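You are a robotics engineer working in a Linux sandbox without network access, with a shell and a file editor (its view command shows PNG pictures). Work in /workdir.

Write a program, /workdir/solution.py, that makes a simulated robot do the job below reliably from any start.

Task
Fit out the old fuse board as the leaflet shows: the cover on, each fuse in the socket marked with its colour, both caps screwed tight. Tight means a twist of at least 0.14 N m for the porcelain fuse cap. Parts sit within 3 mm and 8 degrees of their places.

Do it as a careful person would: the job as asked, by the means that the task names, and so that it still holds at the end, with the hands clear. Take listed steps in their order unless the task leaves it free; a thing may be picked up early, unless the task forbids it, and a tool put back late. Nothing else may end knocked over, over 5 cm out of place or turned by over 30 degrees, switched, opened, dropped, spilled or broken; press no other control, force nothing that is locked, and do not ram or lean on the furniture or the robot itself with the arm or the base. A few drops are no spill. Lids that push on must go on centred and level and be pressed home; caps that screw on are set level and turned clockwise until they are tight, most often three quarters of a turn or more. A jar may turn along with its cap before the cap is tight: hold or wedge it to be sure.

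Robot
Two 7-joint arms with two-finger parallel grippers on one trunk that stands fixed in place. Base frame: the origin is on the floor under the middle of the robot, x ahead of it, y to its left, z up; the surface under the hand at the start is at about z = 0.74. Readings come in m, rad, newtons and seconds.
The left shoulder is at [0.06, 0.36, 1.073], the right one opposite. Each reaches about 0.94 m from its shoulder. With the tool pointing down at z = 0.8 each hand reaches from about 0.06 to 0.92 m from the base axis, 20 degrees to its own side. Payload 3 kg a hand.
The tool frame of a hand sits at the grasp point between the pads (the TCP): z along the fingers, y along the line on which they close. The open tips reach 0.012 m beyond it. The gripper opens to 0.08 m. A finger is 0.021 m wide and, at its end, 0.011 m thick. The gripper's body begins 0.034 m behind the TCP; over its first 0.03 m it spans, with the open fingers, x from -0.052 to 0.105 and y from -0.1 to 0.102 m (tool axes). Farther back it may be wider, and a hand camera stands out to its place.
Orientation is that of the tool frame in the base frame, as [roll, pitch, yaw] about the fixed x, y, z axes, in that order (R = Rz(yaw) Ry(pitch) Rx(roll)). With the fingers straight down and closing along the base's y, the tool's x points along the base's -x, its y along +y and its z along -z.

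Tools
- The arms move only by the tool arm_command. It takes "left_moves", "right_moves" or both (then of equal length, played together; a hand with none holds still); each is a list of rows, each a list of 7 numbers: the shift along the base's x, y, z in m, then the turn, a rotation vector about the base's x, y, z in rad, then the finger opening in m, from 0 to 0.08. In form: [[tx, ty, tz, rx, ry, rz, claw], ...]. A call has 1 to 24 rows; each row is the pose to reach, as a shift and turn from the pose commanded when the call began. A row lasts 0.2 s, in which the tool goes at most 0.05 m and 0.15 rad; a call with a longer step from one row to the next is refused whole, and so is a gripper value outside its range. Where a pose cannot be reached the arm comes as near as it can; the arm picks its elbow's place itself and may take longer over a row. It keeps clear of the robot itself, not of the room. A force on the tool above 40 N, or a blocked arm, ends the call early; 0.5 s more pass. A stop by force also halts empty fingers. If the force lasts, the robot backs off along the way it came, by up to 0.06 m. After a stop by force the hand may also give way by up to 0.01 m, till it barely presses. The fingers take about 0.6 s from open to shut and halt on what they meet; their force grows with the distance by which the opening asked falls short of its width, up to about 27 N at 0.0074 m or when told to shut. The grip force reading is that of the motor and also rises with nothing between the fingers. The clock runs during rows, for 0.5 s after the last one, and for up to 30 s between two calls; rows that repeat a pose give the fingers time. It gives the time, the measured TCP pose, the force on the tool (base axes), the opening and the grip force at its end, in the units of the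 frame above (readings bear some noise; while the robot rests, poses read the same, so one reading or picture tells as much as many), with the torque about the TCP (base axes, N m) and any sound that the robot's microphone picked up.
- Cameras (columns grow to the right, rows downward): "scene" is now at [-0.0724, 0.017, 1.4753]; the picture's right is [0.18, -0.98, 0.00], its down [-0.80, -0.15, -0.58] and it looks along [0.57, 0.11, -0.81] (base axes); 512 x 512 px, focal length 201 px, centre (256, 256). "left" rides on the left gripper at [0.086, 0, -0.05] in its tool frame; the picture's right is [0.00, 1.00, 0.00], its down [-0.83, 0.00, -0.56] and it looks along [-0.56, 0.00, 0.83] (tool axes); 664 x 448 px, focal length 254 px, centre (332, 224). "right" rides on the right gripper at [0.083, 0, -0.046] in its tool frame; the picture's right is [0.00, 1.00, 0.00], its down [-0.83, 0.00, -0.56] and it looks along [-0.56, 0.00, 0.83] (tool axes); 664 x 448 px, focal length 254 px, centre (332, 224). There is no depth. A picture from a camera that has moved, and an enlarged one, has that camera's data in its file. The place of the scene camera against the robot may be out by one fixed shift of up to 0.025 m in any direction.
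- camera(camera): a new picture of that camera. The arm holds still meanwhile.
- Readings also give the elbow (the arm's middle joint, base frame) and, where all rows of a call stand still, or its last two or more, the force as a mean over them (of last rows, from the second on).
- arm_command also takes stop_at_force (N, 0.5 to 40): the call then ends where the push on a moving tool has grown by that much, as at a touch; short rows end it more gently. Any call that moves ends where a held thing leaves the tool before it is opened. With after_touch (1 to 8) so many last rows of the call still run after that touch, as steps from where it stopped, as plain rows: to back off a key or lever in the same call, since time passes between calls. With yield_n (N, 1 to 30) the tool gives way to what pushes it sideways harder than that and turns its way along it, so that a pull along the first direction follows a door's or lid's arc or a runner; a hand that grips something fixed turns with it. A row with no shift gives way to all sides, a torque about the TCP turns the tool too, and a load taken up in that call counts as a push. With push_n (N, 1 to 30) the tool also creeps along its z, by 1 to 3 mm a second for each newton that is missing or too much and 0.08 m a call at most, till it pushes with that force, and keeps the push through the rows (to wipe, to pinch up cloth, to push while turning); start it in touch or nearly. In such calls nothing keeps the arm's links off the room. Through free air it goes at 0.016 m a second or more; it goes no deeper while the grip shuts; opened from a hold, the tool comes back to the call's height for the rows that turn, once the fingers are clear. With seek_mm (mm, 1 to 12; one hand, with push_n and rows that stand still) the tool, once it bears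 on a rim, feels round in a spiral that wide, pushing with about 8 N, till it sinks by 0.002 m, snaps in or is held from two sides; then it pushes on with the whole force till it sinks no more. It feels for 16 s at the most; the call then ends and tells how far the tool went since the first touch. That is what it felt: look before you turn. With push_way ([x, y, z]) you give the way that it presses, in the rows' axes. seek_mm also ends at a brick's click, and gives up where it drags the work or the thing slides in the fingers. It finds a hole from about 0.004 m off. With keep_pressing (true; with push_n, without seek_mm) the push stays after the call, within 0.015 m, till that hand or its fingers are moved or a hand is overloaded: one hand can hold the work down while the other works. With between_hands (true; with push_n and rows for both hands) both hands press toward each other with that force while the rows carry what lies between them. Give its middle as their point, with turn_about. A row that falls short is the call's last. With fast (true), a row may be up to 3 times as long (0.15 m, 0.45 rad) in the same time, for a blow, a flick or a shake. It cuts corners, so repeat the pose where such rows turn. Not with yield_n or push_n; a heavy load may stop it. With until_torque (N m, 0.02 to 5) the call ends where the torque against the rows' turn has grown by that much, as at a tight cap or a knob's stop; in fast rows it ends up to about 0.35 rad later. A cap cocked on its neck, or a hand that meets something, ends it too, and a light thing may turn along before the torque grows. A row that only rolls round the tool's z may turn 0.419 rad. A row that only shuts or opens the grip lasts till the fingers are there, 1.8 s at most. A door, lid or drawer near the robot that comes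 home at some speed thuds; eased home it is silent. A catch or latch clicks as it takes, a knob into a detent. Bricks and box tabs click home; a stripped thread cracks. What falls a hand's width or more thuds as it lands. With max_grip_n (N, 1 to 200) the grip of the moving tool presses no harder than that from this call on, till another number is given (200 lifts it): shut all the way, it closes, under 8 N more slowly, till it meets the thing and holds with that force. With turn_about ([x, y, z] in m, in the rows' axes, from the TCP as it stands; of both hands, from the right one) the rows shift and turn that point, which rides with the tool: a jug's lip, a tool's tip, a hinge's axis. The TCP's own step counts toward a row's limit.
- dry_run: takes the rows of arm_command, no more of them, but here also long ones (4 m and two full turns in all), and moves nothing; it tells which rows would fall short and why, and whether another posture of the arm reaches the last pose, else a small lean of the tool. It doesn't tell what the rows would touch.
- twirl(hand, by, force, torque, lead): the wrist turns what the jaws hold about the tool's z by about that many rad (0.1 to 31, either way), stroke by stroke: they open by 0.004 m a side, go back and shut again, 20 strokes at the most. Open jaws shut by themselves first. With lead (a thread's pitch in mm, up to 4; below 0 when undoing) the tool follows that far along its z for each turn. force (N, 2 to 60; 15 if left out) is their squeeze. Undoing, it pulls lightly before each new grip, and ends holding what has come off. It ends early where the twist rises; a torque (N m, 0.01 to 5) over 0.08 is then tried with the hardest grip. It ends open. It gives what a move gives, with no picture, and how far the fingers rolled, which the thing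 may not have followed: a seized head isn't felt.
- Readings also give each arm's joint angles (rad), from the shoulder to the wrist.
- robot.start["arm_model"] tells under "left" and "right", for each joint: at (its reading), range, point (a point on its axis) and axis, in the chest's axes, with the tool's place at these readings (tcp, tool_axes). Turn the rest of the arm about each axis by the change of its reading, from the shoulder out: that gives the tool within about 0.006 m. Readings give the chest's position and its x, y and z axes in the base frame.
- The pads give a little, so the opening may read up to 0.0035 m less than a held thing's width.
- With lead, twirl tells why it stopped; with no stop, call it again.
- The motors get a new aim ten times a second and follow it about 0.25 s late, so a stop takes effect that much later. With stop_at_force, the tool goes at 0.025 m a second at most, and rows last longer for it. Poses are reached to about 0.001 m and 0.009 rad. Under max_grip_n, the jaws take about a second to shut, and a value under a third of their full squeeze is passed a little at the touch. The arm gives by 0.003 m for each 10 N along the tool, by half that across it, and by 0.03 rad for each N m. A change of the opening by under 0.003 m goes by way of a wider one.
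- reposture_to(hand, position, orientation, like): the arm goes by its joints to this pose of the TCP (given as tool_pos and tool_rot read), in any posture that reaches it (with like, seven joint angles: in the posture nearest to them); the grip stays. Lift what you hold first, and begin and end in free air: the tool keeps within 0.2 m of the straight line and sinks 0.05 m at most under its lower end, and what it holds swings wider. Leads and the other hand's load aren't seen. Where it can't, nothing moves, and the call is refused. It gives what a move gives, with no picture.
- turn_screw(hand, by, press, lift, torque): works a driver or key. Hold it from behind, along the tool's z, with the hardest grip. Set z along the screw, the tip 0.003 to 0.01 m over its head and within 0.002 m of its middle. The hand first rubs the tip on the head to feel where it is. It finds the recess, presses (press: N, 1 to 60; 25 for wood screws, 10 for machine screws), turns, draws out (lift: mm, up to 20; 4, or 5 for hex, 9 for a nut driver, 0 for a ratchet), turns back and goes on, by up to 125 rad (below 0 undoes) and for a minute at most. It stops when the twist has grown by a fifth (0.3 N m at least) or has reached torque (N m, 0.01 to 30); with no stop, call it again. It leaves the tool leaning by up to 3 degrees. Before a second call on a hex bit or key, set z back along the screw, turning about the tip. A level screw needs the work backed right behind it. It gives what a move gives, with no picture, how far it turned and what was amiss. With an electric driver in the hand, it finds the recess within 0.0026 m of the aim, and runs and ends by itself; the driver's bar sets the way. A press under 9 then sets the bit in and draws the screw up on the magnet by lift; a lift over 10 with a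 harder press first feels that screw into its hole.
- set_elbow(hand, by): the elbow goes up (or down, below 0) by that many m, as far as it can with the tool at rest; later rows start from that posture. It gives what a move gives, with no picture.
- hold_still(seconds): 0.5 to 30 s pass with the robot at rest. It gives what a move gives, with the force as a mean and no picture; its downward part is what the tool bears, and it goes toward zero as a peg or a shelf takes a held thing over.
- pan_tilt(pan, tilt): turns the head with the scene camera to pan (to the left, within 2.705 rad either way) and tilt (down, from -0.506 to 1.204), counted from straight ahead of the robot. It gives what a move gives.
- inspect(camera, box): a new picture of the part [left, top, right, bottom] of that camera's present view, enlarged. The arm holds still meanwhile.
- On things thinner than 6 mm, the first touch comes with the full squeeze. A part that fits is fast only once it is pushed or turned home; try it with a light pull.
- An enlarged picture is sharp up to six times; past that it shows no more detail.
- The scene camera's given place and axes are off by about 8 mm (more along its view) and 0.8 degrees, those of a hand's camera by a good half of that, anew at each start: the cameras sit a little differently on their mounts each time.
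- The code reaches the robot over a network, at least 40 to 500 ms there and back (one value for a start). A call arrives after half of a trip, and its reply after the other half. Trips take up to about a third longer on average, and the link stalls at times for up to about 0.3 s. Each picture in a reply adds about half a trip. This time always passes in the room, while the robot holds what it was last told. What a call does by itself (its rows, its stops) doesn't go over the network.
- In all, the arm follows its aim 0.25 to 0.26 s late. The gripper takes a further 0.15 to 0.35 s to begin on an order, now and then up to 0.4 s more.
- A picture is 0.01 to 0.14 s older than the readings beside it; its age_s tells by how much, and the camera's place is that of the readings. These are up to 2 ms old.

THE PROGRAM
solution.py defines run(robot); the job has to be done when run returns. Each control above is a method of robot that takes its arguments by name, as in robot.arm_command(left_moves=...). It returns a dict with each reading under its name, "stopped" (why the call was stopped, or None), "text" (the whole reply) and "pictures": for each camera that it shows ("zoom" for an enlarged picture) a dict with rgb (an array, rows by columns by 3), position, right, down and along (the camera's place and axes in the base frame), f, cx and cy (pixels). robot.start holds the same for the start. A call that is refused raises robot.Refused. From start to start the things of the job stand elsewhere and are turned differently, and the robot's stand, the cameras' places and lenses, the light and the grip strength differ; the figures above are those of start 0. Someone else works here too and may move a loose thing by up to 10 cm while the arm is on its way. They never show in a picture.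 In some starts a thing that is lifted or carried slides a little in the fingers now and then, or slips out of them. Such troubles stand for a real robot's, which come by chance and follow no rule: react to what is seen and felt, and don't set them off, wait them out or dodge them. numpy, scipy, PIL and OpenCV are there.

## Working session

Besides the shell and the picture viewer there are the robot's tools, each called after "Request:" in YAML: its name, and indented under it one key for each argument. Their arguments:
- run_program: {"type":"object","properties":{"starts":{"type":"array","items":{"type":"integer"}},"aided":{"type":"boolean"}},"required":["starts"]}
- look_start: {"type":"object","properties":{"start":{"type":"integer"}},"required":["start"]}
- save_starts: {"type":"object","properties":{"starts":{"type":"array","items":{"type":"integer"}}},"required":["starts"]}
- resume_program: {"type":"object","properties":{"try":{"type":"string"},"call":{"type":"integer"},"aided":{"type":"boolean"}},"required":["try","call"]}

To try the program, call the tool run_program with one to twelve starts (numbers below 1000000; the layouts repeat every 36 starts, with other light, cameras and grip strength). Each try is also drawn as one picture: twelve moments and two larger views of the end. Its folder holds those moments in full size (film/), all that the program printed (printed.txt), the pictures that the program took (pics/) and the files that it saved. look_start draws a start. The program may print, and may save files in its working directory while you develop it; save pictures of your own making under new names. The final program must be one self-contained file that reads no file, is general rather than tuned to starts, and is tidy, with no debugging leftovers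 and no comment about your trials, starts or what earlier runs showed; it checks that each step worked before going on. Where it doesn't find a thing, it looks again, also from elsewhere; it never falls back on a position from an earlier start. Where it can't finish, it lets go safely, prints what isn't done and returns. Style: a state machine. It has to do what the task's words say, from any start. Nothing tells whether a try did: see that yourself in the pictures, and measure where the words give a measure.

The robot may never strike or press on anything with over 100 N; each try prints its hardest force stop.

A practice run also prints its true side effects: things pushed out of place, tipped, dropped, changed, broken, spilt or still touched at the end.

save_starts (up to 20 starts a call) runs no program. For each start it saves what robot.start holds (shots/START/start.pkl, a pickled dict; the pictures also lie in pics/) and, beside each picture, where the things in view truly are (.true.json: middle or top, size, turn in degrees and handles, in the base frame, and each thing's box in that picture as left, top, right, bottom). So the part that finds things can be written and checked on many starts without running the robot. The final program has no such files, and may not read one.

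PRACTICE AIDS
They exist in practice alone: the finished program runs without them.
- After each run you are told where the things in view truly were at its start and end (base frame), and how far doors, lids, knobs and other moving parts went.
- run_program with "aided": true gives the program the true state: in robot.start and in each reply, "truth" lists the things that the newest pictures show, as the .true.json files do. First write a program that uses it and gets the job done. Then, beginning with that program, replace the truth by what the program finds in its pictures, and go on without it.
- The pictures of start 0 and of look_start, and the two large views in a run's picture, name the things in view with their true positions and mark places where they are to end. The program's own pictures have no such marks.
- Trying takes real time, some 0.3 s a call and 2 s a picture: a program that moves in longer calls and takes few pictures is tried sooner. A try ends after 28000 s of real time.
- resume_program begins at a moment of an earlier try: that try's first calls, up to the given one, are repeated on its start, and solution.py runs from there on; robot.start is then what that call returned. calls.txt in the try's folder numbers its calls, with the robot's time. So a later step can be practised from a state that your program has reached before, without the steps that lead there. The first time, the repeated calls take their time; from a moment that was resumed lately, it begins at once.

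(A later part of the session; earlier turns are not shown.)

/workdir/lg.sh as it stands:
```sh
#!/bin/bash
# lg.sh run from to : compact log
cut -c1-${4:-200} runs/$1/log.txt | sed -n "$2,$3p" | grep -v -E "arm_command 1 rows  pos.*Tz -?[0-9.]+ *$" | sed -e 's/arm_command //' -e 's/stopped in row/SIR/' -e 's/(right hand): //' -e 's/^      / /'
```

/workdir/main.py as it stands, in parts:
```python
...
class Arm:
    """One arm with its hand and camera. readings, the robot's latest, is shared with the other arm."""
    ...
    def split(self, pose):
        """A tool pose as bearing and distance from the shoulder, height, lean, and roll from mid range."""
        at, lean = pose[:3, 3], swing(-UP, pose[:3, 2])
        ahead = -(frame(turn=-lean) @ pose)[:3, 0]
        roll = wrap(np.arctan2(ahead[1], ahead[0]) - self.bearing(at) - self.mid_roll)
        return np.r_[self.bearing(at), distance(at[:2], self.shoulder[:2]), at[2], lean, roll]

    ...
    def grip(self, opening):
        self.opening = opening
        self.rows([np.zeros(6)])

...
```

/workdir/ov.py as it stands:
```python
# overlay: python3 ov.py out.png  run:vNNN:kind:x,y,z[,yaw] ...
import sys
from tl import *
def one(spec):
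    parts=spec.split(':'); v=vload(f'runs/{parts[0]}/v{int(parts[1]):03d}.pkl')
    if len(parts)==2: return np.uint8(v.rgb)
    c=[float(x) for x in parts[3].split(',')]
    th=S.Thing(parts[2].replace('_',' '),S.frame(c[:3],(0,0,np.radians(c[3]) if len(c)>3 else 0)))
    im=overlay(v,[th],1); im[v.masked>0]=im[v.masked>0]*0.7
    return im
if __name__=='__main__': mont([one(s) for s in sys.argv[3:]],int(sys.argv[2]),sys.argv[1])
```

View /tmp/m.png

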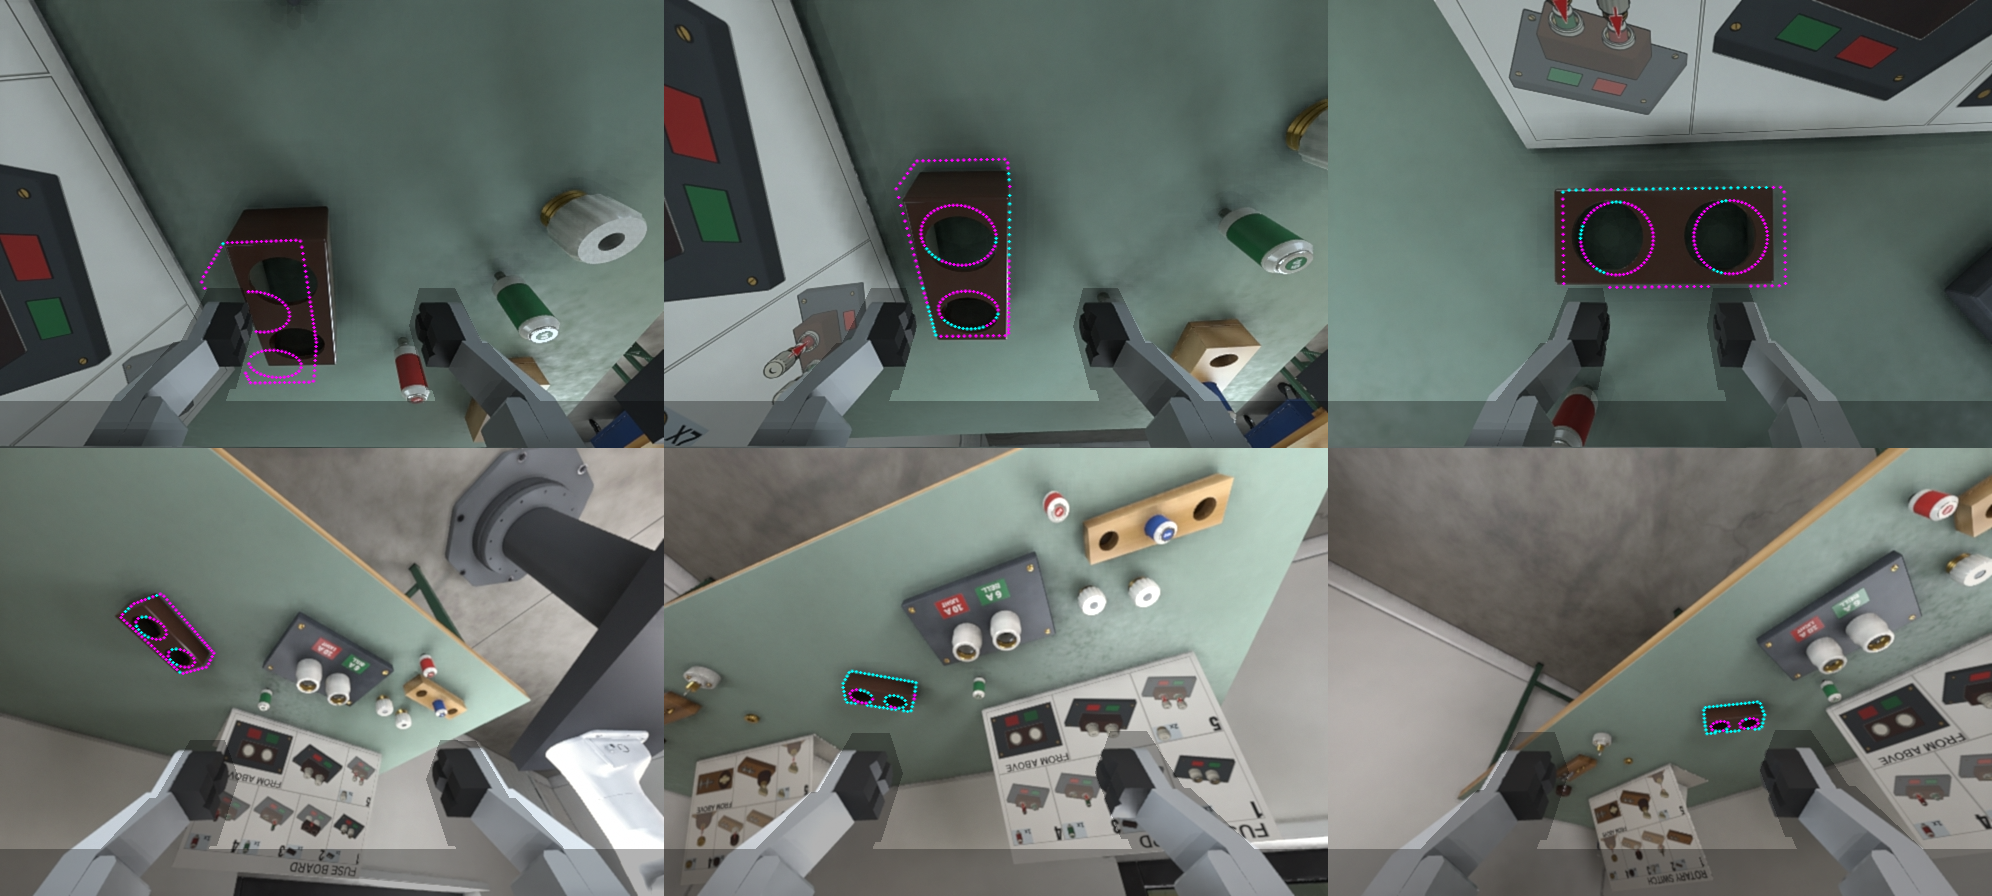

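```bash
cd /workdir && n=$(grep -n "CHOOSE \[('cap'" runs/018_start8/log.txt | head -1 | cut -d: -f1); ./lg.sh 018_start8 $n $((n+62)) 250; echo; n=$(grep -n "CHOOSE \[('cap'" runs/018_start2/log.txt | head -1 | cut -d: -f1); ./lg.sh 018_start2 $n $((n+150)) 230 | grep -v "seen_in_place.*score 0.[0-4]" | grep -v "measure_hold.*score 0.[0-3]"
```

```text
137.7 CHOOSE [('cap', 'green')]
   plan: cost 0.01 right pick [ 0.817  0.674  0.763  0.    -0.     0.    -0.031] gripcost 0.00 spot None
137.7 APPROACH [('cap', 'green')]
 141.0 7 rows  pos [0.5207, 0.1302, 0.8237] gap 0.0482 F [0.2, 0.0, -0.4] Tz 0.02  
    v021 whole
 fit[follow_board] board score 0.00 at [0.4564, -0.1699, 0.74] moved [0. 0. 0.] tilt 0.0
  !! Setback('the cap is not where it was seen')
141.0 RECOVER [('cap', 'green')]
 144.2 4 rows  pos [0.5202, 0.1312, 0.884] gap 0.0482 F [-0.3, 1.0, -0.2] Tz 0.01  
144.2 CHOOSE [('cap', 'green')]
   plan: cost 0.05 right pick [ 0.076  0.451  0.763  0.    -0.     0.     0.448] gripcost 0.00 spot None
144.2 APPROACH [('cap', 'green')]
 148.3 12 rows  pos [0.5099, -0.3257, 0.8213] gap 0.0482 F [1.2, -0.3, -0.2] Tz 0.01  
    v022 whole
 fit[follow_board] board score 0.84 at [0.4554, -0.1687, 0.74] moved [-1.   1.1  0. ] tilt 0.0
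 fit[approach] cap score 0.94 at [0.5092, -0.3253, 0.74] moved [-0.  0.  0.] tilt 0.0
   loose: [('stand', [0.379, 0.046], 0.95), ('cap', [0.509, -0.325], 0.94), ('cap', [0.502, 0.063], 0.64), ('stand', [0.379, 0.017], 0.54), ('cap', [0.387, -0.705], 0.41)]
148.3 GRASP [('cap', 'green')]
 153.8 2 rows {'stop_at_force': 4} pos [0.5095, -0.3262, 0.7659] gap 0.0482 F [0.8, -0.1, -0.4] Tz 0.01  
    v023 zoom
 fit[grasp] cap score 0.60 at [0.5096, -0.325, 0.74] moved [0.3 0.2 0. ] tilt 0.0
 158.9 2 rows  pos [0.5076, -0.3264, 0.8212] gap 0.0326 F [0.1, 0.5, -1.2] Tz 0.00  
158.9 CARRY [('cap', 'green')]
 160.8 4 rows  pos [0.4445, -0.1984, 0.8398] gap 0.0326 F [7.0, -7.5, 6.6] Tz 0.06  
    v024 whole
 fit[follow_board] board score 0.27 at [0.4547, -0.1609, 0.74] moved [-0.7  7.8  0. ] tilt 0.0
 fit[follow_board] board score 0.03 at [0.4528, -0.2147, 0.74] moved [-1.6  0.7  0. ] tilt 0.0
 163.3 5 rows  pos [0.4413, -0.1937, 1.0497] gap 0.0326 F [0.2, 0.1, -0.6] Tz 0.02  
  !! Setback('the board is not where it was')
163.3 RECOVER [('cap', 'green')]
163.3 CARRY [('cap', 'green')]
 165.5 5 rows  pos [0.4387, -0.1998, 0.8425] gap 0.0326 F [0.0, 0.3, -0.7] Tz 0.00  
    v025 whole
 fit[follow_board] board score 0.15 at [0.4527, -0.1629, 0.74] moved [-2.7  5.8  0. ] tilt 0.0
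 fit[follow_board] board score 0.14 at [0.446, -0.1941, 0.74] moved [0.3 3.4 0. ] tilt 0.0
 168.2 5 rows  pos [0.4405, -0.2035, 1.0499] gap 0.0326 F [-0.1, -0.6, -0.8] Tz 0.01  
  !! Setback('the board is not where it was')
168.2 RECOVER [('cap', 'green')]
168.2 CARRY [('cap', 'green')]
 170.6 5 rows  pos [0.4402, -0.1972, 0.8402] gap 0.0326 F [-0.3, 0.1, 4.0] Tz 0.00  
    v026 whole
 fit[follow_board] board score 0.16 at [0.4523, -0.1634, 0.74] moved [-3.1  5.3  0. ] tilt 0.0
 fit[follow_board] board score 0.10 at [0.4515, -0.182, 0.74] moved [1.5 5.  0. ] tilt 0.0
 173.3 5 rows  pos [0.4372, -0.199, 1.0489] gap 0.0326 F [0.3, 0.3, -1.3] Tz -0.01  
  !! Setback('the board is not where it was')
173.3 RECOVER [('cap', 'green')]
173.3 CARRY [('cap', 'green')]
 175.6 5 rows  pos [0.4403, -0.1985, 0.844] gap 0.0326 F [0.8, 0.0, -0.5] Tz -0.01  
    v027 whole
 fit[follow_board] board score 0.16 at [0.4529, -0.1635, 0.74] moved [-2.5  5.3  0. ] tilt 0.0
 fit[follow_board] board score 0.04 at [0.476, -0.1922, 0.74] moved [0.7 1.  0. ] tilt 0.0
 178.6 5 rows  pos [0.4401, -0.1999, 1.0487] gap 0.0322 F [0.5, 0.7, -0.8] Tz 0.02  
  !! Setback('the board is not where it was')
178.6 RECOVER [('cap', 'green')]
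178.6 CARRY [('cap', 'green')]
 181.3 5 rows  pos [0.4404, -0.1972, 0.8461] gap 0.0325 F [-0.5, -0.6, 3.7] Tz 0.00 SIR 5 the force on the tool passed its limit at 40 N (the reading 
  !! Setback('the arm was stopped on its way')
181.3 RECOVER [('cap', 'green')]

105.2 CHOOSE [('cap', 'green')]
   plan: cost 0.01 right pick [-0.476  0.522  0.763  0.    -0.     0.    -0.048] gripcost 0.00 spot None
105.2 APPROACH [('cap', 'green')]
 108.6 5 rows  pos [0.5237, -0.5999, 0.8239] gap 0.0482 F [-0.4, -0.3, -0.1] Tz -0.03  
    v021 whole
 fit[follow_board] board score 1.00 at [0.3453, -0.4451, 0.74] moved [0.2 1.7 0. ] tilt 0.0
 fit[approach] cap score 1.00 at [0.5248, -0.5993, 0.74] moved [0. 0. 0.] tilt 0.0
   loose: [('cap', [0.525, -0.599], 1.0), ('stand', [0.33, -0.205], 0.95), ('cap', [0.447, -0.273], 0.92), ('stand', [0.329, -0.227], 0.49)]
108.6 GRASP [('cap', 'green')]
 113.8 2 rows {'stop_at_force': 4} pos [0.5262, -0.5998, 0.7629] gap 0.0482 F [-0.5, -0.7, 0.2] Tz -0.06  
    v022 zoom
 fit[grasp] cap score 0.51 at [0.5253, -0.599, 0.74] moved [0.5 0.4 0. ] tilt 0.0
 117.3 2 rows  pos [0.5246, -0.5985, 0.8226] gap 0.0334 F [0.5, -1.0, -0.8] Tz 0.02  
117.3 CARRY [('cap', 'green')]
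 120.0 7 rows  pos [0.3483, -0.4095, 0.8441] gap 0.0329 F [0.3, -2.0, 7.2] Tz 0.02  
    v023 whole
 fit[follow_board] board score 0.84 at [0.3409, -0.4424, 0.74] moved [-4.4  2.6  0. ] tilt 0.0
    v024 zoom
 fit[measure_hold] cap score 0.44 at [0.3497, -0.4101, 0.8187] moved [ 1.3 -0.6  1.6] tilt 2.9
120.0 INSERT [('cap', 'green')]
 121.5 1 rows {'stop_at_force': 4} pos [0.3488, -0.4102, 0.8443] gap 0.0327 F [-0.4, -0.6, 0.1] Tz 0.03 SIR 1 the force on the tool changed by as much as was asked; the  
 138.6 4 rows {'push_n': 6, 'seek_mm': 3, 'push_way': [0, 0, -1]} pos [0.3497, -0.4135, 0.8441] gap 0.0327 F [0.5, 1.5, 3.6] Tz -0.03  the right tool went since the first touch: [0.0001, -0.003, 0.0]
  !! Setback('the cap did not go in')
139.4 RECOVER [('cap', 'green')]
139.4 CARRY [('cap', 'green')]
    v025 whole
 fit[follow_board] board score 0.85 at [0.341, -0.4424, 0.74] moved [0.1 0.1 0. ] tilt 0.0
    v026 zoom
 fit[measure_hold] cap score 0.43 at [0.3403, -0.408, 0.8195] moved [-0.   0.1  0.3] tilt 0.9
140.6 INSERT [('cap', 'green')]
 142.2 1 rows {'stop_at_force': 4} pos [0.3405, -0.4063, 0.8315] gap 0.0327 F [0.5, -0.2, -1.1] Tz 0.02  
 147.6 5 rows {'stop_at_force': 4} pos [0.3397, -0.4066, 0.8262] gap 0.0327 F [-0.4, 1.9, 1.2] Tz 0.00 SIR 5 the force on the tool changed by as much as was asked; the  
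 150.1 4 rows  pos [0.341, -0.4058, 0.8866] gap 0.0478 F [-0.3, -0.2, 0.2] Tz 0.01  
150.1 CHECK [('cap', 'green')]
    v027 whole
 fit[follow_board] board score 0.80 at [0.3403, -0.4431, 0.74] moved [-0.7 -0.8  0. ] tilt 0.0
 fit[seen_in_place] cap score 0.78 at [0.3394, -0.408, 0.8016] moved [-0.1  0.3  5.1] tilt 0.0
 fit[seen_in_place] cap score 0.78 at [0.3393, -0.408, 0.8017] moved [-0.2  0.3  1.2] tilt 0.0
 fit[seen_in_place] cap score 0.79 at [0.3392, -0.4081, 0.8018] moved [-0.3  0.2 -2.7] tilt 0.0
151.1 TIGHTEN [('cap', 'green')]
 154.3 10 rows  pos [0.3394, -0.4077, 0.8878] gap 0.0439 F [0.5, 0.5, 0.3] Tz 0.02  
 157.6 2 rows {'stop_at_force': 4} pos [0.3398, -0.4086, 0.8274] gap 0.0439 F [0.5, 1.0, 0.8] Tz 0.01  
 161.8 10 rows {'until_torque': 0.12} pos [0.3397, -0.4069, 0.8252] gap 0.0328 F [-0.1, 3.6, 0.4] Tz -0.01  
 165.6 8 rows  pos [0.3401, -0.4083, 0.8258] gap 0.0436 F [0.6, -0.5, 0.4] Tz -0.02  
 169.8 10 rows {'until_torque': 0.12} pos [0.3396, -0.4074, 0.8241] gap 0.0330 F [-1.8, 2.2, 0.6] Tz -0.01  
 173.4 8 rows  pos [0.3396, -0.4077, 0.8246] gap 0.0441 F [0.4, 0.6, -0.7] Tz -0.04  
 177.7 10 rows {'until_torque': 0.12} pos [0.3394, -0.4077, 0.8224] gap 0.0328 F [0.0, 5.9, -0.2] Tz -0.03  right hand out of reach, approached as far as the arm can: row 8 (row 8: the arm would meet the robot's b
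 180.3 8 rows  pos [0.3394, -0.4077, 0.8224] gap 0.0442 F [0.9, -0.3, -0.2] Tz 0.01  right hand out of reach, approached as far as the arm can: row 1 (row 1: the arm would meet the robot's body; short by 0.001 m a
  !! Setback('the arm fell short of its pose')
180.3 RECOVER [('cap', 'green')]
 182.6 4 rows  pos [0.3393, -0.4078, 0.8825] gap 0.0442 F [0.1, -0.2, 0.2] Tz 0.00  
182.6 CHECK [('cap', 'green')]
 184.5 5 rows  pos [0.3399, -0.409, 0.8778] gap 0.0442 F [0.3, 0.5, 0.1] Tz 0.01  
    v028 whole
 fit[follow_board] board score 0.78 at [0.341, -0.4432, 0.74] moved [ 0.8 -0.1  0. ] tilt 0.0
 fit[seen_in_place] cap score 0.67 at [0.3405, -0.408, 0.7968] moved [-0.1  0.3  4.3] tilt 0.0
 fit[seen_in_place] cap score 0.66 at [0.3405, -0.408, 0.7969] moved [-0.1  0.3  0.4] tilt 0.0
 fit[seen_in_place] cap score 0.68 at [0.3405, -0.408, 0.7969] moved [-0.1  0.3 -3.6] tilt 0.0
 fit[seen_in_place] cap score 0.63 at [0.3406, -0.408, 0.7969] moved [-0.   0.3 -7.6] tilt 0.0
184.5 TIGHTEN [('cap', 'green')]
 188.3 12 rows  pos [0.3403, -0.4082, 0.8814] gap 0.0442 F [1.2, -0.9, -0.2] Tz 0.03  
 191.5 2 rows {'stop_at_force': 4} pos [0.3405, -0.4075, 0.8211] gap 0.0442 F [-0.3, 0.1, -0.8] Tz 0.01  
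 196.5 10 rows {'until_torque': 0.12} pos [0.3395, -0.407, 0.8206] gap 0.0331 F [-6.3, 3.4, 3.3] Tz 0.03  
 198.9 8 rows  pos [0.3395, -0.407, 0.8206] gap 0.0438 F [0.4, 0.5, 0.3] Tz 0.03  right hand out of reach, approached as far as the arm can: row 1 (row 1: the arm would meet the robot's body; short by 0.002 m and 
  !! Setback('the arm fell short of its pose')
198.9 RECOVER [('cap', 'green')]
 201.1 4 rows  pos [0.3395, -0.4079, 0.8805] gap 0.0438 F [-0.2, -0.1, 0.4] Tz 0.03  
201.1 CHECK [('cap', 'green')]
 204.3 10 rows  pos [0.3401, -0.4078, 0.8767] gap 0.0438 F [0.2, -0.9, -0.1] Tz 0.00  
    v029 whole
 fit[follow_board] board score 0.78 at [0.3415, -0.4433, 0.74] moved [ 0.4 -0.   0. ] tilt 0.0
 fit[seen_in_place] cap score 0.65 at [0.3411, -0.408, 0.7951] moved [-0.   0.4  2.6] tilt 0.0
 fit[seen_in_place] cap score 0.63 at [0.3411, -0.408, 0.7951] moved [-0.1  0.3 -1.4] tilt 0.0
 fit[seen_in_place] cap score 0.63 at [0.341, -0.4081, 0.7952] moved [-0.1  0.3 -5.3] tilt 0.0
204.3 TIGHTEN [('cap', 'green')]
 208.2 12 rows  pos [0.3409, -0.4083, 0.8804] gap 0.0438 F [-1.0, -0.8, 0.0] Tz -0.01  
 211.5 2 rows {'stop_at_force': 4} pos [0.3419, -0.4077, 0.8202] gap 0.0438 F [0.7, 0.1, -1.1] Tz 0.00  
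 219.2 24 rows {'until_torque': 0.12} pos [0.3397, -0.4069, 0.8183] gap 0.0329 F [-1.6, 8.9, 0.7] Tz -0.01  
 221.6 8 rows  pos [0.3397, -0.4069, 0.8183] gap 0.0438 F [0.5, 0.3, -0.8] Tz 0.00  right hand out of reach, approached as far as the arm can: row 1 (row 1: the arm would meet the robot's body; short by 0.002 m an
  !! Setback('the arm fell short of its pose')
221.6 RECOVER [('cap', 'green')]
 223.7 4 rows  pos [0.3397, -0.4078, 0.8786] gap 0.0438 F [0.3, 0.5, -0.5] Tz -0.02  
223.7 CHECK [('cap', 'green')]
 226.9 10 rows  pos [0.3413, -0.4078, 0.8773] gap 0.0438 F [-0.2, -1.4, 0.5] Tz -0.01  
    v030 whole
 fit[follow_board] board score 0.77 at [0.3415, -0.4434, 0.74] moved [ 0.  -0.2  0. ] tilt 0.0
 fit[seen_in_place] cap score 0.62 at [0.3411, -0.4082, 0.7936] moved [-0.2  0.3  1.1] tilt 0.0
 fit[seen_in_place] cap score 0.61 at [0.341, -0.4083, 0.7937] moved [-0.2  0.3 -2.8] tilt 0.0
 fit[seen_in_place] cap score 0.60 at [0.341, -0.4083, 0.7938] moved [-0.3  0.3 -6.7] tilt 0.0
226.9 TIGHTEN [('cap', 'green')]
 230.8 12 rows  pos [0.3409, -0.4086, 0.8782] gap 0.0438 F [0.0, -0.2, -0.1] Tz -0.01  
 234.0 2 rows {'stop_at_force': 4} pos [0.3418, -0.4085, 0.8189] gap 0.0438 F [0.2, -1.2, 0.1] Tz 0.01  
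 238.4 24 rows {'until_torque': 0.12} pos [0.3398, -0.4087, 0.818] gap 0.0325 F [-1.3, -0.7, 0.8] Tz -0.11 SIR 11 the torque grew by the amount asked; the commanded pose is 
```

```bash
cd /workdir && grep -n -B1 "fit\[grasp\] cap" runs/018_start2/log.txt | cut -c1-120 | sed -n 4,8p; grep -n -A12 "SIR\|torque grew" runs/018_start2/log.txt | grep -A12 "torque grew" | cut -c1-130 | head -30; grep -n -A16 "torque grew" runs/018_start10/log.txt | cut -c1-130 | head -30; grep -E "plan:|!!|fit\[grasp|out of reach" runs/018_start10/log.txt | cut -c1-250 | head -30; grep -n "177\.\|169\.\|175\.\|174\." runs/018_start2/calls.txt
```

```text
354-    v034 zoom
355:      fit[grasp] cap score 0.33 at [0.4486, -0.2729, 0.74] moved [0.9 0.2 0. ] tilt 0.0
--
371-    v036 zoom
372:      fit[grasp] cap score 0.35 at [0.4485, -0.273, 0.74] moved [0.9 0.4 0. ] tilt 0.0
279:      238.4 arm_command 24 rows {'until_torque': 0.12} pos [0.3398, -0.4087, 0.818] gap 0.0325 F [-1.3, -0.7, 0.8] Tz -0.11 st
280-      239.2 arm_command 1 rows  pos [0.3398, -0.4087, 0.818] gap 0.0325 F [-0.8, -0.9, -1.1] Tz -0.04  
281-      239.9 arm_command 1 rows  pos [0.3398, -0.4087, 0.818] gap 0.0325 F [0.0, 0.9, 0.7] Tz -0.04  
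282-      240.7 arm_command 1 rows  pos [0.3398, -0.4087, 0.818] gap 0.0325 F [0.3, 0.1, 0.5] Tz -0.05  
283-      241.4 arm_command 1 rows  pos [0.3398, -0.4087, 0.818] gap 0.0325 F [-0.1, 0.1, -0.4] Tz -0.06  
284-      242.2 arm_command 1 rows  pos [0.3398, -0.4087, 0.818] gap 0.0325 F [0.6, 0.4, 0.1] Tz -0.04  
285-      242.9 arm_command 1 rows  pos [0.3398, -0.4087, 0.818] gap 0.0325 F [0.4, 1.3, 0.5] Tz 0.00  
286-      243.7 arm_command 1 rows  pos [0.3398, -0.4087, 0.818] gap 0.0325 F [0.2, -0.2, 0.8] Tz -0.06  
287-      244.4 arm_command 1 rows  pos [0.3398, -0.4087, 0.818] gap 0.0325 F [0.4, 0.3, 0.8] Tz -0.04  
288-      245.2 arm_command 1 rows  pos [0.3398, -0.4087, 0.818] gap 0.0325 F [-0.2, 0.5, 0.4] Tz -0.01  
289-      245.9 arm_command 1 rows  pos [0.3398, -0.4087, 0.818] gap 0.0325 F [-1.5, 0.6, 0.9] Tz -0.01  
290-      246.7 arm_command 1 rows  pos [0.3398, -0.4087, 0.818] gap 0.0325 F [-0.6, -0.1, -0.1] Tz -0.01  
291-      247.4 arm_command 1 rows  pos [0.3398, -0.4087, 0.818] gap 0.0325 F [-0.7, -0.5, 1.0] Tz -0.04  
--
325:      275.1 arm_command 24 rows {'until_torque': 0.12} pos [0.3408, -0.4087, 0.8188] gap 0.0329 F [0.1, -0.4, 0.7] Tz -0.08 st
326-      275.8 arm_command 1 rows  pos [0.3408, -0.4087, 0.8188] gap 0.0329 F [0.2, 0.0, -0.4] Tz 0.11  
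327-      276.6 arm_command 1 rows  pos [0.3408, -0.4087, 0.8188] gap 0.0329 F [0.2, 0.1, 0.1] Tz 0.15  
328-      277.3 arm_command 1 rows  pos [0.3407, -0.4087, 0.8187] gap 0.0329 F [0.2, -0.6, 0.2] Tz 0.17  
329-      278.1 arm_command 1 rows  pos [0.3407, -0.4087, 0.8187] gap 0.0329 F [-0.1, 0.4, 0.2] Tz 0.17  
330-      278.8 arm_command 1 rows  pos [0.3407, -0.4087, 0.8187] gap 0.0329 F [0.2, -1.8, -0.3] Tz 0.23  
331-      279.6 arm_command 1 rows  pos [0.3407, -0.4087, 0.8187] gap 0.0329 F [-0.1, -0.4, -0.3] Tz 0.25  
332-      280.7 arm_command 1 rows  pos [0.3407, -0.4087, 0.8187] gap 0.0438 F [0.4, -0.6, -0.4] Tz -0.01  
333-      282.1 arm_command 4 rows  pos [0.34, -0.4085, 0.8785] gap 0.0438 F [0.2, 0.0, 0.7] Tz -0.02  
334-282.1 CHECK [('cap', 'green')]
335-      285.0 arm_command 9 rows  pos [0.3423, -0.4081, 0.8771] gap 0.0438 F [-0.6, -0.5, -0.7] Tz 0.01  
336-    v032 whole
337-      fit[follow_board] board score 0.79 at [0.3415, -0.4432, 0.74] moved [-0.1 -0.1  0. ] tilt 0.0
230:      205.6 arm_command 24 rows {'until_torque': 0.12} pos [0.46, -0.6009, 0.8174] gap 0.0331 F [-0.3, 0.1, 0.8] Tz -0.08 stop
231-      206.5 arm_command 1 rows  pos [0.46, -0.6009, 0.8173] gap 0.0331 F [0.8, 0.2, -0.4] Tz 0.19  
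232-      207.3 arm_command 1 rows  pos [0.46, -0.6009, 0.8173] gap 0.0331 F [-0.1, -0.5, -0.1] Tz 0.16  
233-      208.2 arm_command 1 rows  pos [0.46, -0.6009, 0.8173] gap 0.0331 F [0.3, -0.4, 0.2] Tz 0.13  
234-      209.1 arm_command 1 rows  pos [0.46, -0.6009, 0.8173] gap 0.0331 F [-0.9, 0.2, -0.5] Tz 0.18  
235-      209.9 arm_command 1 rows  pos [0.46, -0.6009, 0.8173] gap 0.0331 F [-1.3, -0.2, 0.4] Tz 0.17  
236-      210.7 arm_command 1 rows  pos [0.46, -0.6009, 0.8173] gap 0.0331 F [-0.2, 0.0, -0.4] Tz 0.19  
237-      211.5 arm_command 1 rows  pos [0.46, -0.6009, 0.8173] gap 0.0331 F [0.0, 0.6, 0.4] Tz 0.22  
238-      212.4 arm_command 1 rows  pos [0.46, -0.6009, 0.8173] gap 0.0331 F [0.0, -0.1, -0.8] Tz 0.21  
239-      213.9 arm_command 1 rows  pos [0.46, -0.6009, 0.8173] gap 0.0442 F [-0.9, 0.3, 0.3] Tz 0.01  
240-      215.3 arm_command 4 rows  pos [0.4589, -0.6008, 0.8776] gap 0.0442 F [0.5, 0.1, 0.3] Tz -0.02  
241-215.3 CHECK [('cap', 'green')]
242-      217.9 arm_command 7 rows  pos [0.4611, -0.6015, 0.8771] gap 0.0442 F [0.2, -0.3, -0.1] Tz 0.00  
243-    v028 whole
244-      fit[follow_board] board score 0.77 at [0.4418, -0.6273, 0.74] moved [0.  3.5 0. ] tilt 0.0
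245-      fit[seen_in_place] cap score 0.87 at [0.4597, -0.5972, 0.7923] moved [-0.2  0.3 -0.2] tilt 0.0
246-      fit[seen_in_place] cap score 0.84 at [0.4597, -0.5973, 0.7924] moved [-0.2  0.2 -4.1] tilt 0.0
   plan: cost 0.41 right pick [-0.664  0.304  0.766  0.    -0.     0.     0.953] gripcost 0.00 spot None
      fit[grasp] cover score 0.63 at [0.2951, -0.5459, 0.74] moved [-0.1  0.3  0. ] tilt 0.0
   plan: cost 0.09 right pick [-0.119  0.277  0.781  0.    -0.     0.     0.119] gripcost 0.00 spot None
      fit[grasp] green fuse score 0.92 at [0.3339, -0.3913, 0.74] moved [0.3 0.1 0. ] tilt 0.0
   plan: cost 0.79 right pick [ 0.103  0.186  0.784 -0.104  0.386  0.    -0.626] gripcost 0.60 spot None
      fit[grasp] red fuse score 0.85 at [0.2457, -0.3408, 0.74] moved [-0.2  0.   0. ] tilt 0.0
   plan: cost 0.15 right pick [-0.31   0.395  0.763  0.    -0.     0.     0.572] gripcost 0.00 spot None
      fit[grasp] cap score 0.59 at [0.4417, -0.4807, 0.74] moved [ 5.2 -1.3  0. ] tilt 0.0
  !! Setback('the cap is not between the fingers')
   plan: cost 0.16 right pick [-0.306  0.4    0.763 -0.    -0.     0.    -1.788] gripcost 0.00 spot None
      fit[grasp] cap score 0.62 at [0.4418, -0.4806, 0.74] moved [0.2 0.3 0. ] tilt 0.0
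   plan: cost 0.12 right pick [ 0.248  0.371  0.763  0.    -0.     0.    -0.772] gripcost 0.00 spot None
      fit[grasp] cap score 0.66 at [0.4196, -0.2667, 0.74] moved [-0.3 -0.2  0. ] tilt 0.0
  !! Setback('the board is not where it was')
  !! Setback('the cap did not go in')
  !! Setback('the cap did not go in')
  !! Setback('the cap did not go in')
  !! Setback('the cap did not go in')
  !! Setback('the cap did not go in')
  !! Setback('the cap did not go in')
  !! Setback('the cap did not go in')
  !! Setback('the cap did not go in')
112:112 169.8 s arm_command
115:115 174.2 s arm_command
116:116 175.5 s arm_command
117:117 177.7 s arm_command
```

```bash
cd /workdir && cat main.py > solution.py && cat >> solution.py <<'EOF'

def run(robot):
    r = dict(robot.start)
    print(r.keys())
    import pickle
    class R: pass
    arm = Arm.__new__(Arm); arm.robot, arm.side, arm.readings = robot, "right", r
    arm.shoulder = np.array([0.06, -0.36, 1.073]); arm.mid_roll, arm.half_roll = 0.785, 2.862; arm.opening = 0.044
    arm.grip(0.044)
    print(arm.split(arm.pose), r["right_joint angles"], r["right_elbow"])
    for dz in (-0.007, 0.0, 0.02):
        for sign in (1, -1):
            rows = [[0, 0, dz, 0, 0, -sign * 0.2 * k, 0.044] for k in range(1, 23 if sign > 0 else 7)]
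            print(dz, sign, robot.dry_run(right_moves=rows)["text"])
    for by in (0.05, -0.05):
        try:
            r.update(robot.set_elbow(hand="right", by=by)); print(by, r["right_joint angles"], r["right_elbow"])
            rows = [[0, 0, -0.007, 0, 0, -0.2 * k, 0.044] for k in range(1, 23)]
            print(robot.dry_run(right_moves=rows)["text"])
        except Exception as e: print(e)
EOF
```

```text
(no output)
```

Request:
resume_program:
  try: "018_start2"
  call: 115

```text
start 2: the program ran to its end; ended at 166 s after 11 calls; force stops 0; side effects: none; picture: runs/019_start2/film.png
truly, at the start (base frame, m): slate fuse board middle [0.345, -0.446, 0.771], turned -64.0 degrees; two-hole fuse cover middle [0.356, -0.682, 0.758], turned -167.0 degrees; red bottle fuse middle [0.41, -0.197, 0.765], turned -140.0 degrees; green bottle fuse middle [0.483, -0.447, 0.765], turned -163.0 degrees; porcelain fuse cap middle [0.447, -0.273, 0.756], turned -28.0 degrees; porcelain fuse cap middle [0.524, -0.599, 0.756], turned 49.0 degrees; blue bottle fuse middle [0.33, -0.205, 0.771], turned 90.0 degrees; wooden fuse stand middle [0.33, -0.205, 0.753], turned -90.0 degrees; fuse board leaflet middle [0.721, -0.413, 0.873], turned -96.0 degrees
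truly, at the end (base frame, m): slate fuse board middle [0.337, -0.439, 0.771], turned -61.0 degrees; two-hole fuse cover middle [0.352, -0.431, 0.779], turned -61.0 degrees; red bottle fuse middle [0.367, -0.458, 0.794], turned 99.0 degrees; green bottle fuse middle [0.336, -0.404, 0.794], turned 101.0 degrees; porcelain fuse cap middle [0.447, -0.273, 0.756], turned -28.0 degrees; porcelain fuse cap middle [0.445, -0.315, 0.756], turned 133.0 degrees; blue bottle fuse middle [0.33, -0.205, 0.771], turned 90.0 degrees; wooden fuse stand middle [0.33, -0.205, 0.753], turned -90.0 degrees; fuse board leaflet middle [0.721, -0.413, 0.873], turned -96.0 degrees
dict_keys(['stopped', 'text', 't', 'left_tool_pos', 'left_tool_rot', 'left_ft_force', 'left_ft_torque', 'left_opening', 'left_gripper_force', 'left_joint angles', 'left_elbow', 'right_tool_pos', 'right_tool_rot', 'right_ft_force', 'right_ft_torque', 'right_opening', 'right_gripper_force', 'right_joint angles', 'right_elbow', "right joints allow a turn about the tool's z of", 'chest position', 'chest axes', 'head pan, tilt', 'pictures', 'arm_model'])
[-1.58695019e-01  2.98045131e-01  8.42700000e-01 -2.55496675e-02
  1.06241522e-03  0.00000000e+00  1.51013444e+00] [0.752, -0.29, -1.143, 2.988, -0.84, 0.389, -1.714] [0.0705, -0.4546, 1.3844]
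-0.007 1 every row is in reach
-0.007 -1 every row is in reach
0.0 1 right hand would fall short: row 21, 22 (row 21: joint 4, 7 at its end (1 is at the shoulder); short by 0.002 m and 0.052 rad; another posture of the arm reaches the last pose)
0.0 -1 every row is in reach
0.02 1 right hand would fall short: row 21, 22 (row 21: joint 4, 7 at its end (1 is at the shoulder); short by 0.002 m and 0.105 rad; another posture of the arm reaches the last pose)
0.02 -1 every row is in reach
0.05 [0.648, -0.25, -1.012, 3.0, -0.738, 0.353, -1.784] [0.073, -0.4375, 1.3909]
every row is in reach
-0.05 [0.763, -0.297, -1.159, 2.986, -0.857, 0.396, -1.703] [0.0659, -0.4592, 1.3859]
every row is in reach
```

```bash
cd /workdir && n=$(grep -n "the board is not where" runs/018_start10/log.txt | head -1 | cut -d: -f1); ./lg.sh 018_start10 $((n-8)) $((n+22)) 200; python3 ov.py /tmp/m.png 3 018_start2:34:cap:0.4486,-0.2729,0.74 018_start2:26:cap:0.3403,-0.408,0.8195 018_start2:25 018_start10:24 018_start10:25 018_start10:33
```

```text
 230.2 2 rows  pos [0.4201, -0.2662, 0.8245] gap 0.0330 F [0.0, 0.6, -1.4] Tz -0.02  
230.2 CARRY [('cap', 'red')]
 234.4 10 rows  pos [0.4544, -0.6584, 0.8381] gap 0.0329 F [0.7, -0.8, 0.1] Tz -0.01  
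    v031 whole
 fit[follow_board] board score 0.05 at [0.4402, -0.6256, 0.74] moved [-1.5  1.7  0. ] tilt 0.0
 fit[follow_board] board score 0.31 at [0.4096, -0.664, 0.74] moved [1.5 1.1 0. ] tilt 0.0
 237.5 5 rows  pos [0.4544, -0.6604, 1.0522] gap 0.0329 F [0.1, 0.3, 0.0] Tz 0.00  
  !! Setback('the board is not where it was')
237.5 RECOVER [('cap', 'red')]
237.5 CARRY [('cap', 'red')]
 239.5 5 rows  pos [0.4561, -0.6587, 0.84] gap 0.0329 F [0.3, 0.4, -1.0] Tz -0.02  
    v032 whole
 fit[follow_board] board score 0.04 at [0.441, -0.6255, 0.74] moved [-0.8  1.8  0. ] tilt 0.0
 fit[follow_board] board score 0.83 at [0.4152, -0.6613, 0.74] moved [-0.1  0.1  0. ] tilt 0.0
239.5 CARRY [('cap', 'red')]
    v033 whole
 fit[follow_board] board score 0.82 at [0.4153, -0.6621, 0.74] moved [ 0.2 -0.8  0. ] tilt 0.0
    v034 zoom
 fit[measure_hold] cap score 0.09 at [0.4314, -0.6936, 0.8198] moved [ 0.6  0.7 -1.2] tilt 0.8
 fit[measure_hold] cap score 0.11 at [0.4336, -0.6928, 0.8156] moved [ 2.9  1.5 -1.4] tilt 1.7
 fit[measure_hold] cap score 0.14 at [0.4304, -0.6946, 0.8138] moved [-0.3 -0.3  0.8] tilt 1.4
 fit[measure_hold] cap score 0.11 at [0.4327, -0.6939, 0.8083] moved [ 2.   0.4 -0.7] tilt 0.6
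241.4 INSERT [('cap', 'red')]
 243.2 1 rows {'stop_at_force': 4} pos [0.4292, -0.6949, 0.8427] gap 0.0329 F [-0.1, 0.3, -0.9] Tz 0.01 SIR 1 the force on the tool changed by as much as was 
 260.4 4 rows {'push_n': 6, 'seek_mm': 3, 'push_way': [0, 0, -1]} pos [0.4297, -0.6922, 0.8408] gap 0.0329 F [-1.5, -1.0, 4.3] Tz 0.03  the right tool went since the first touch: [-0.
  !! Setback('the cap did not go in')
261.2 RECOVER [('cap', 'red')]
261.2 CARRY [('cap', 'red')]
```

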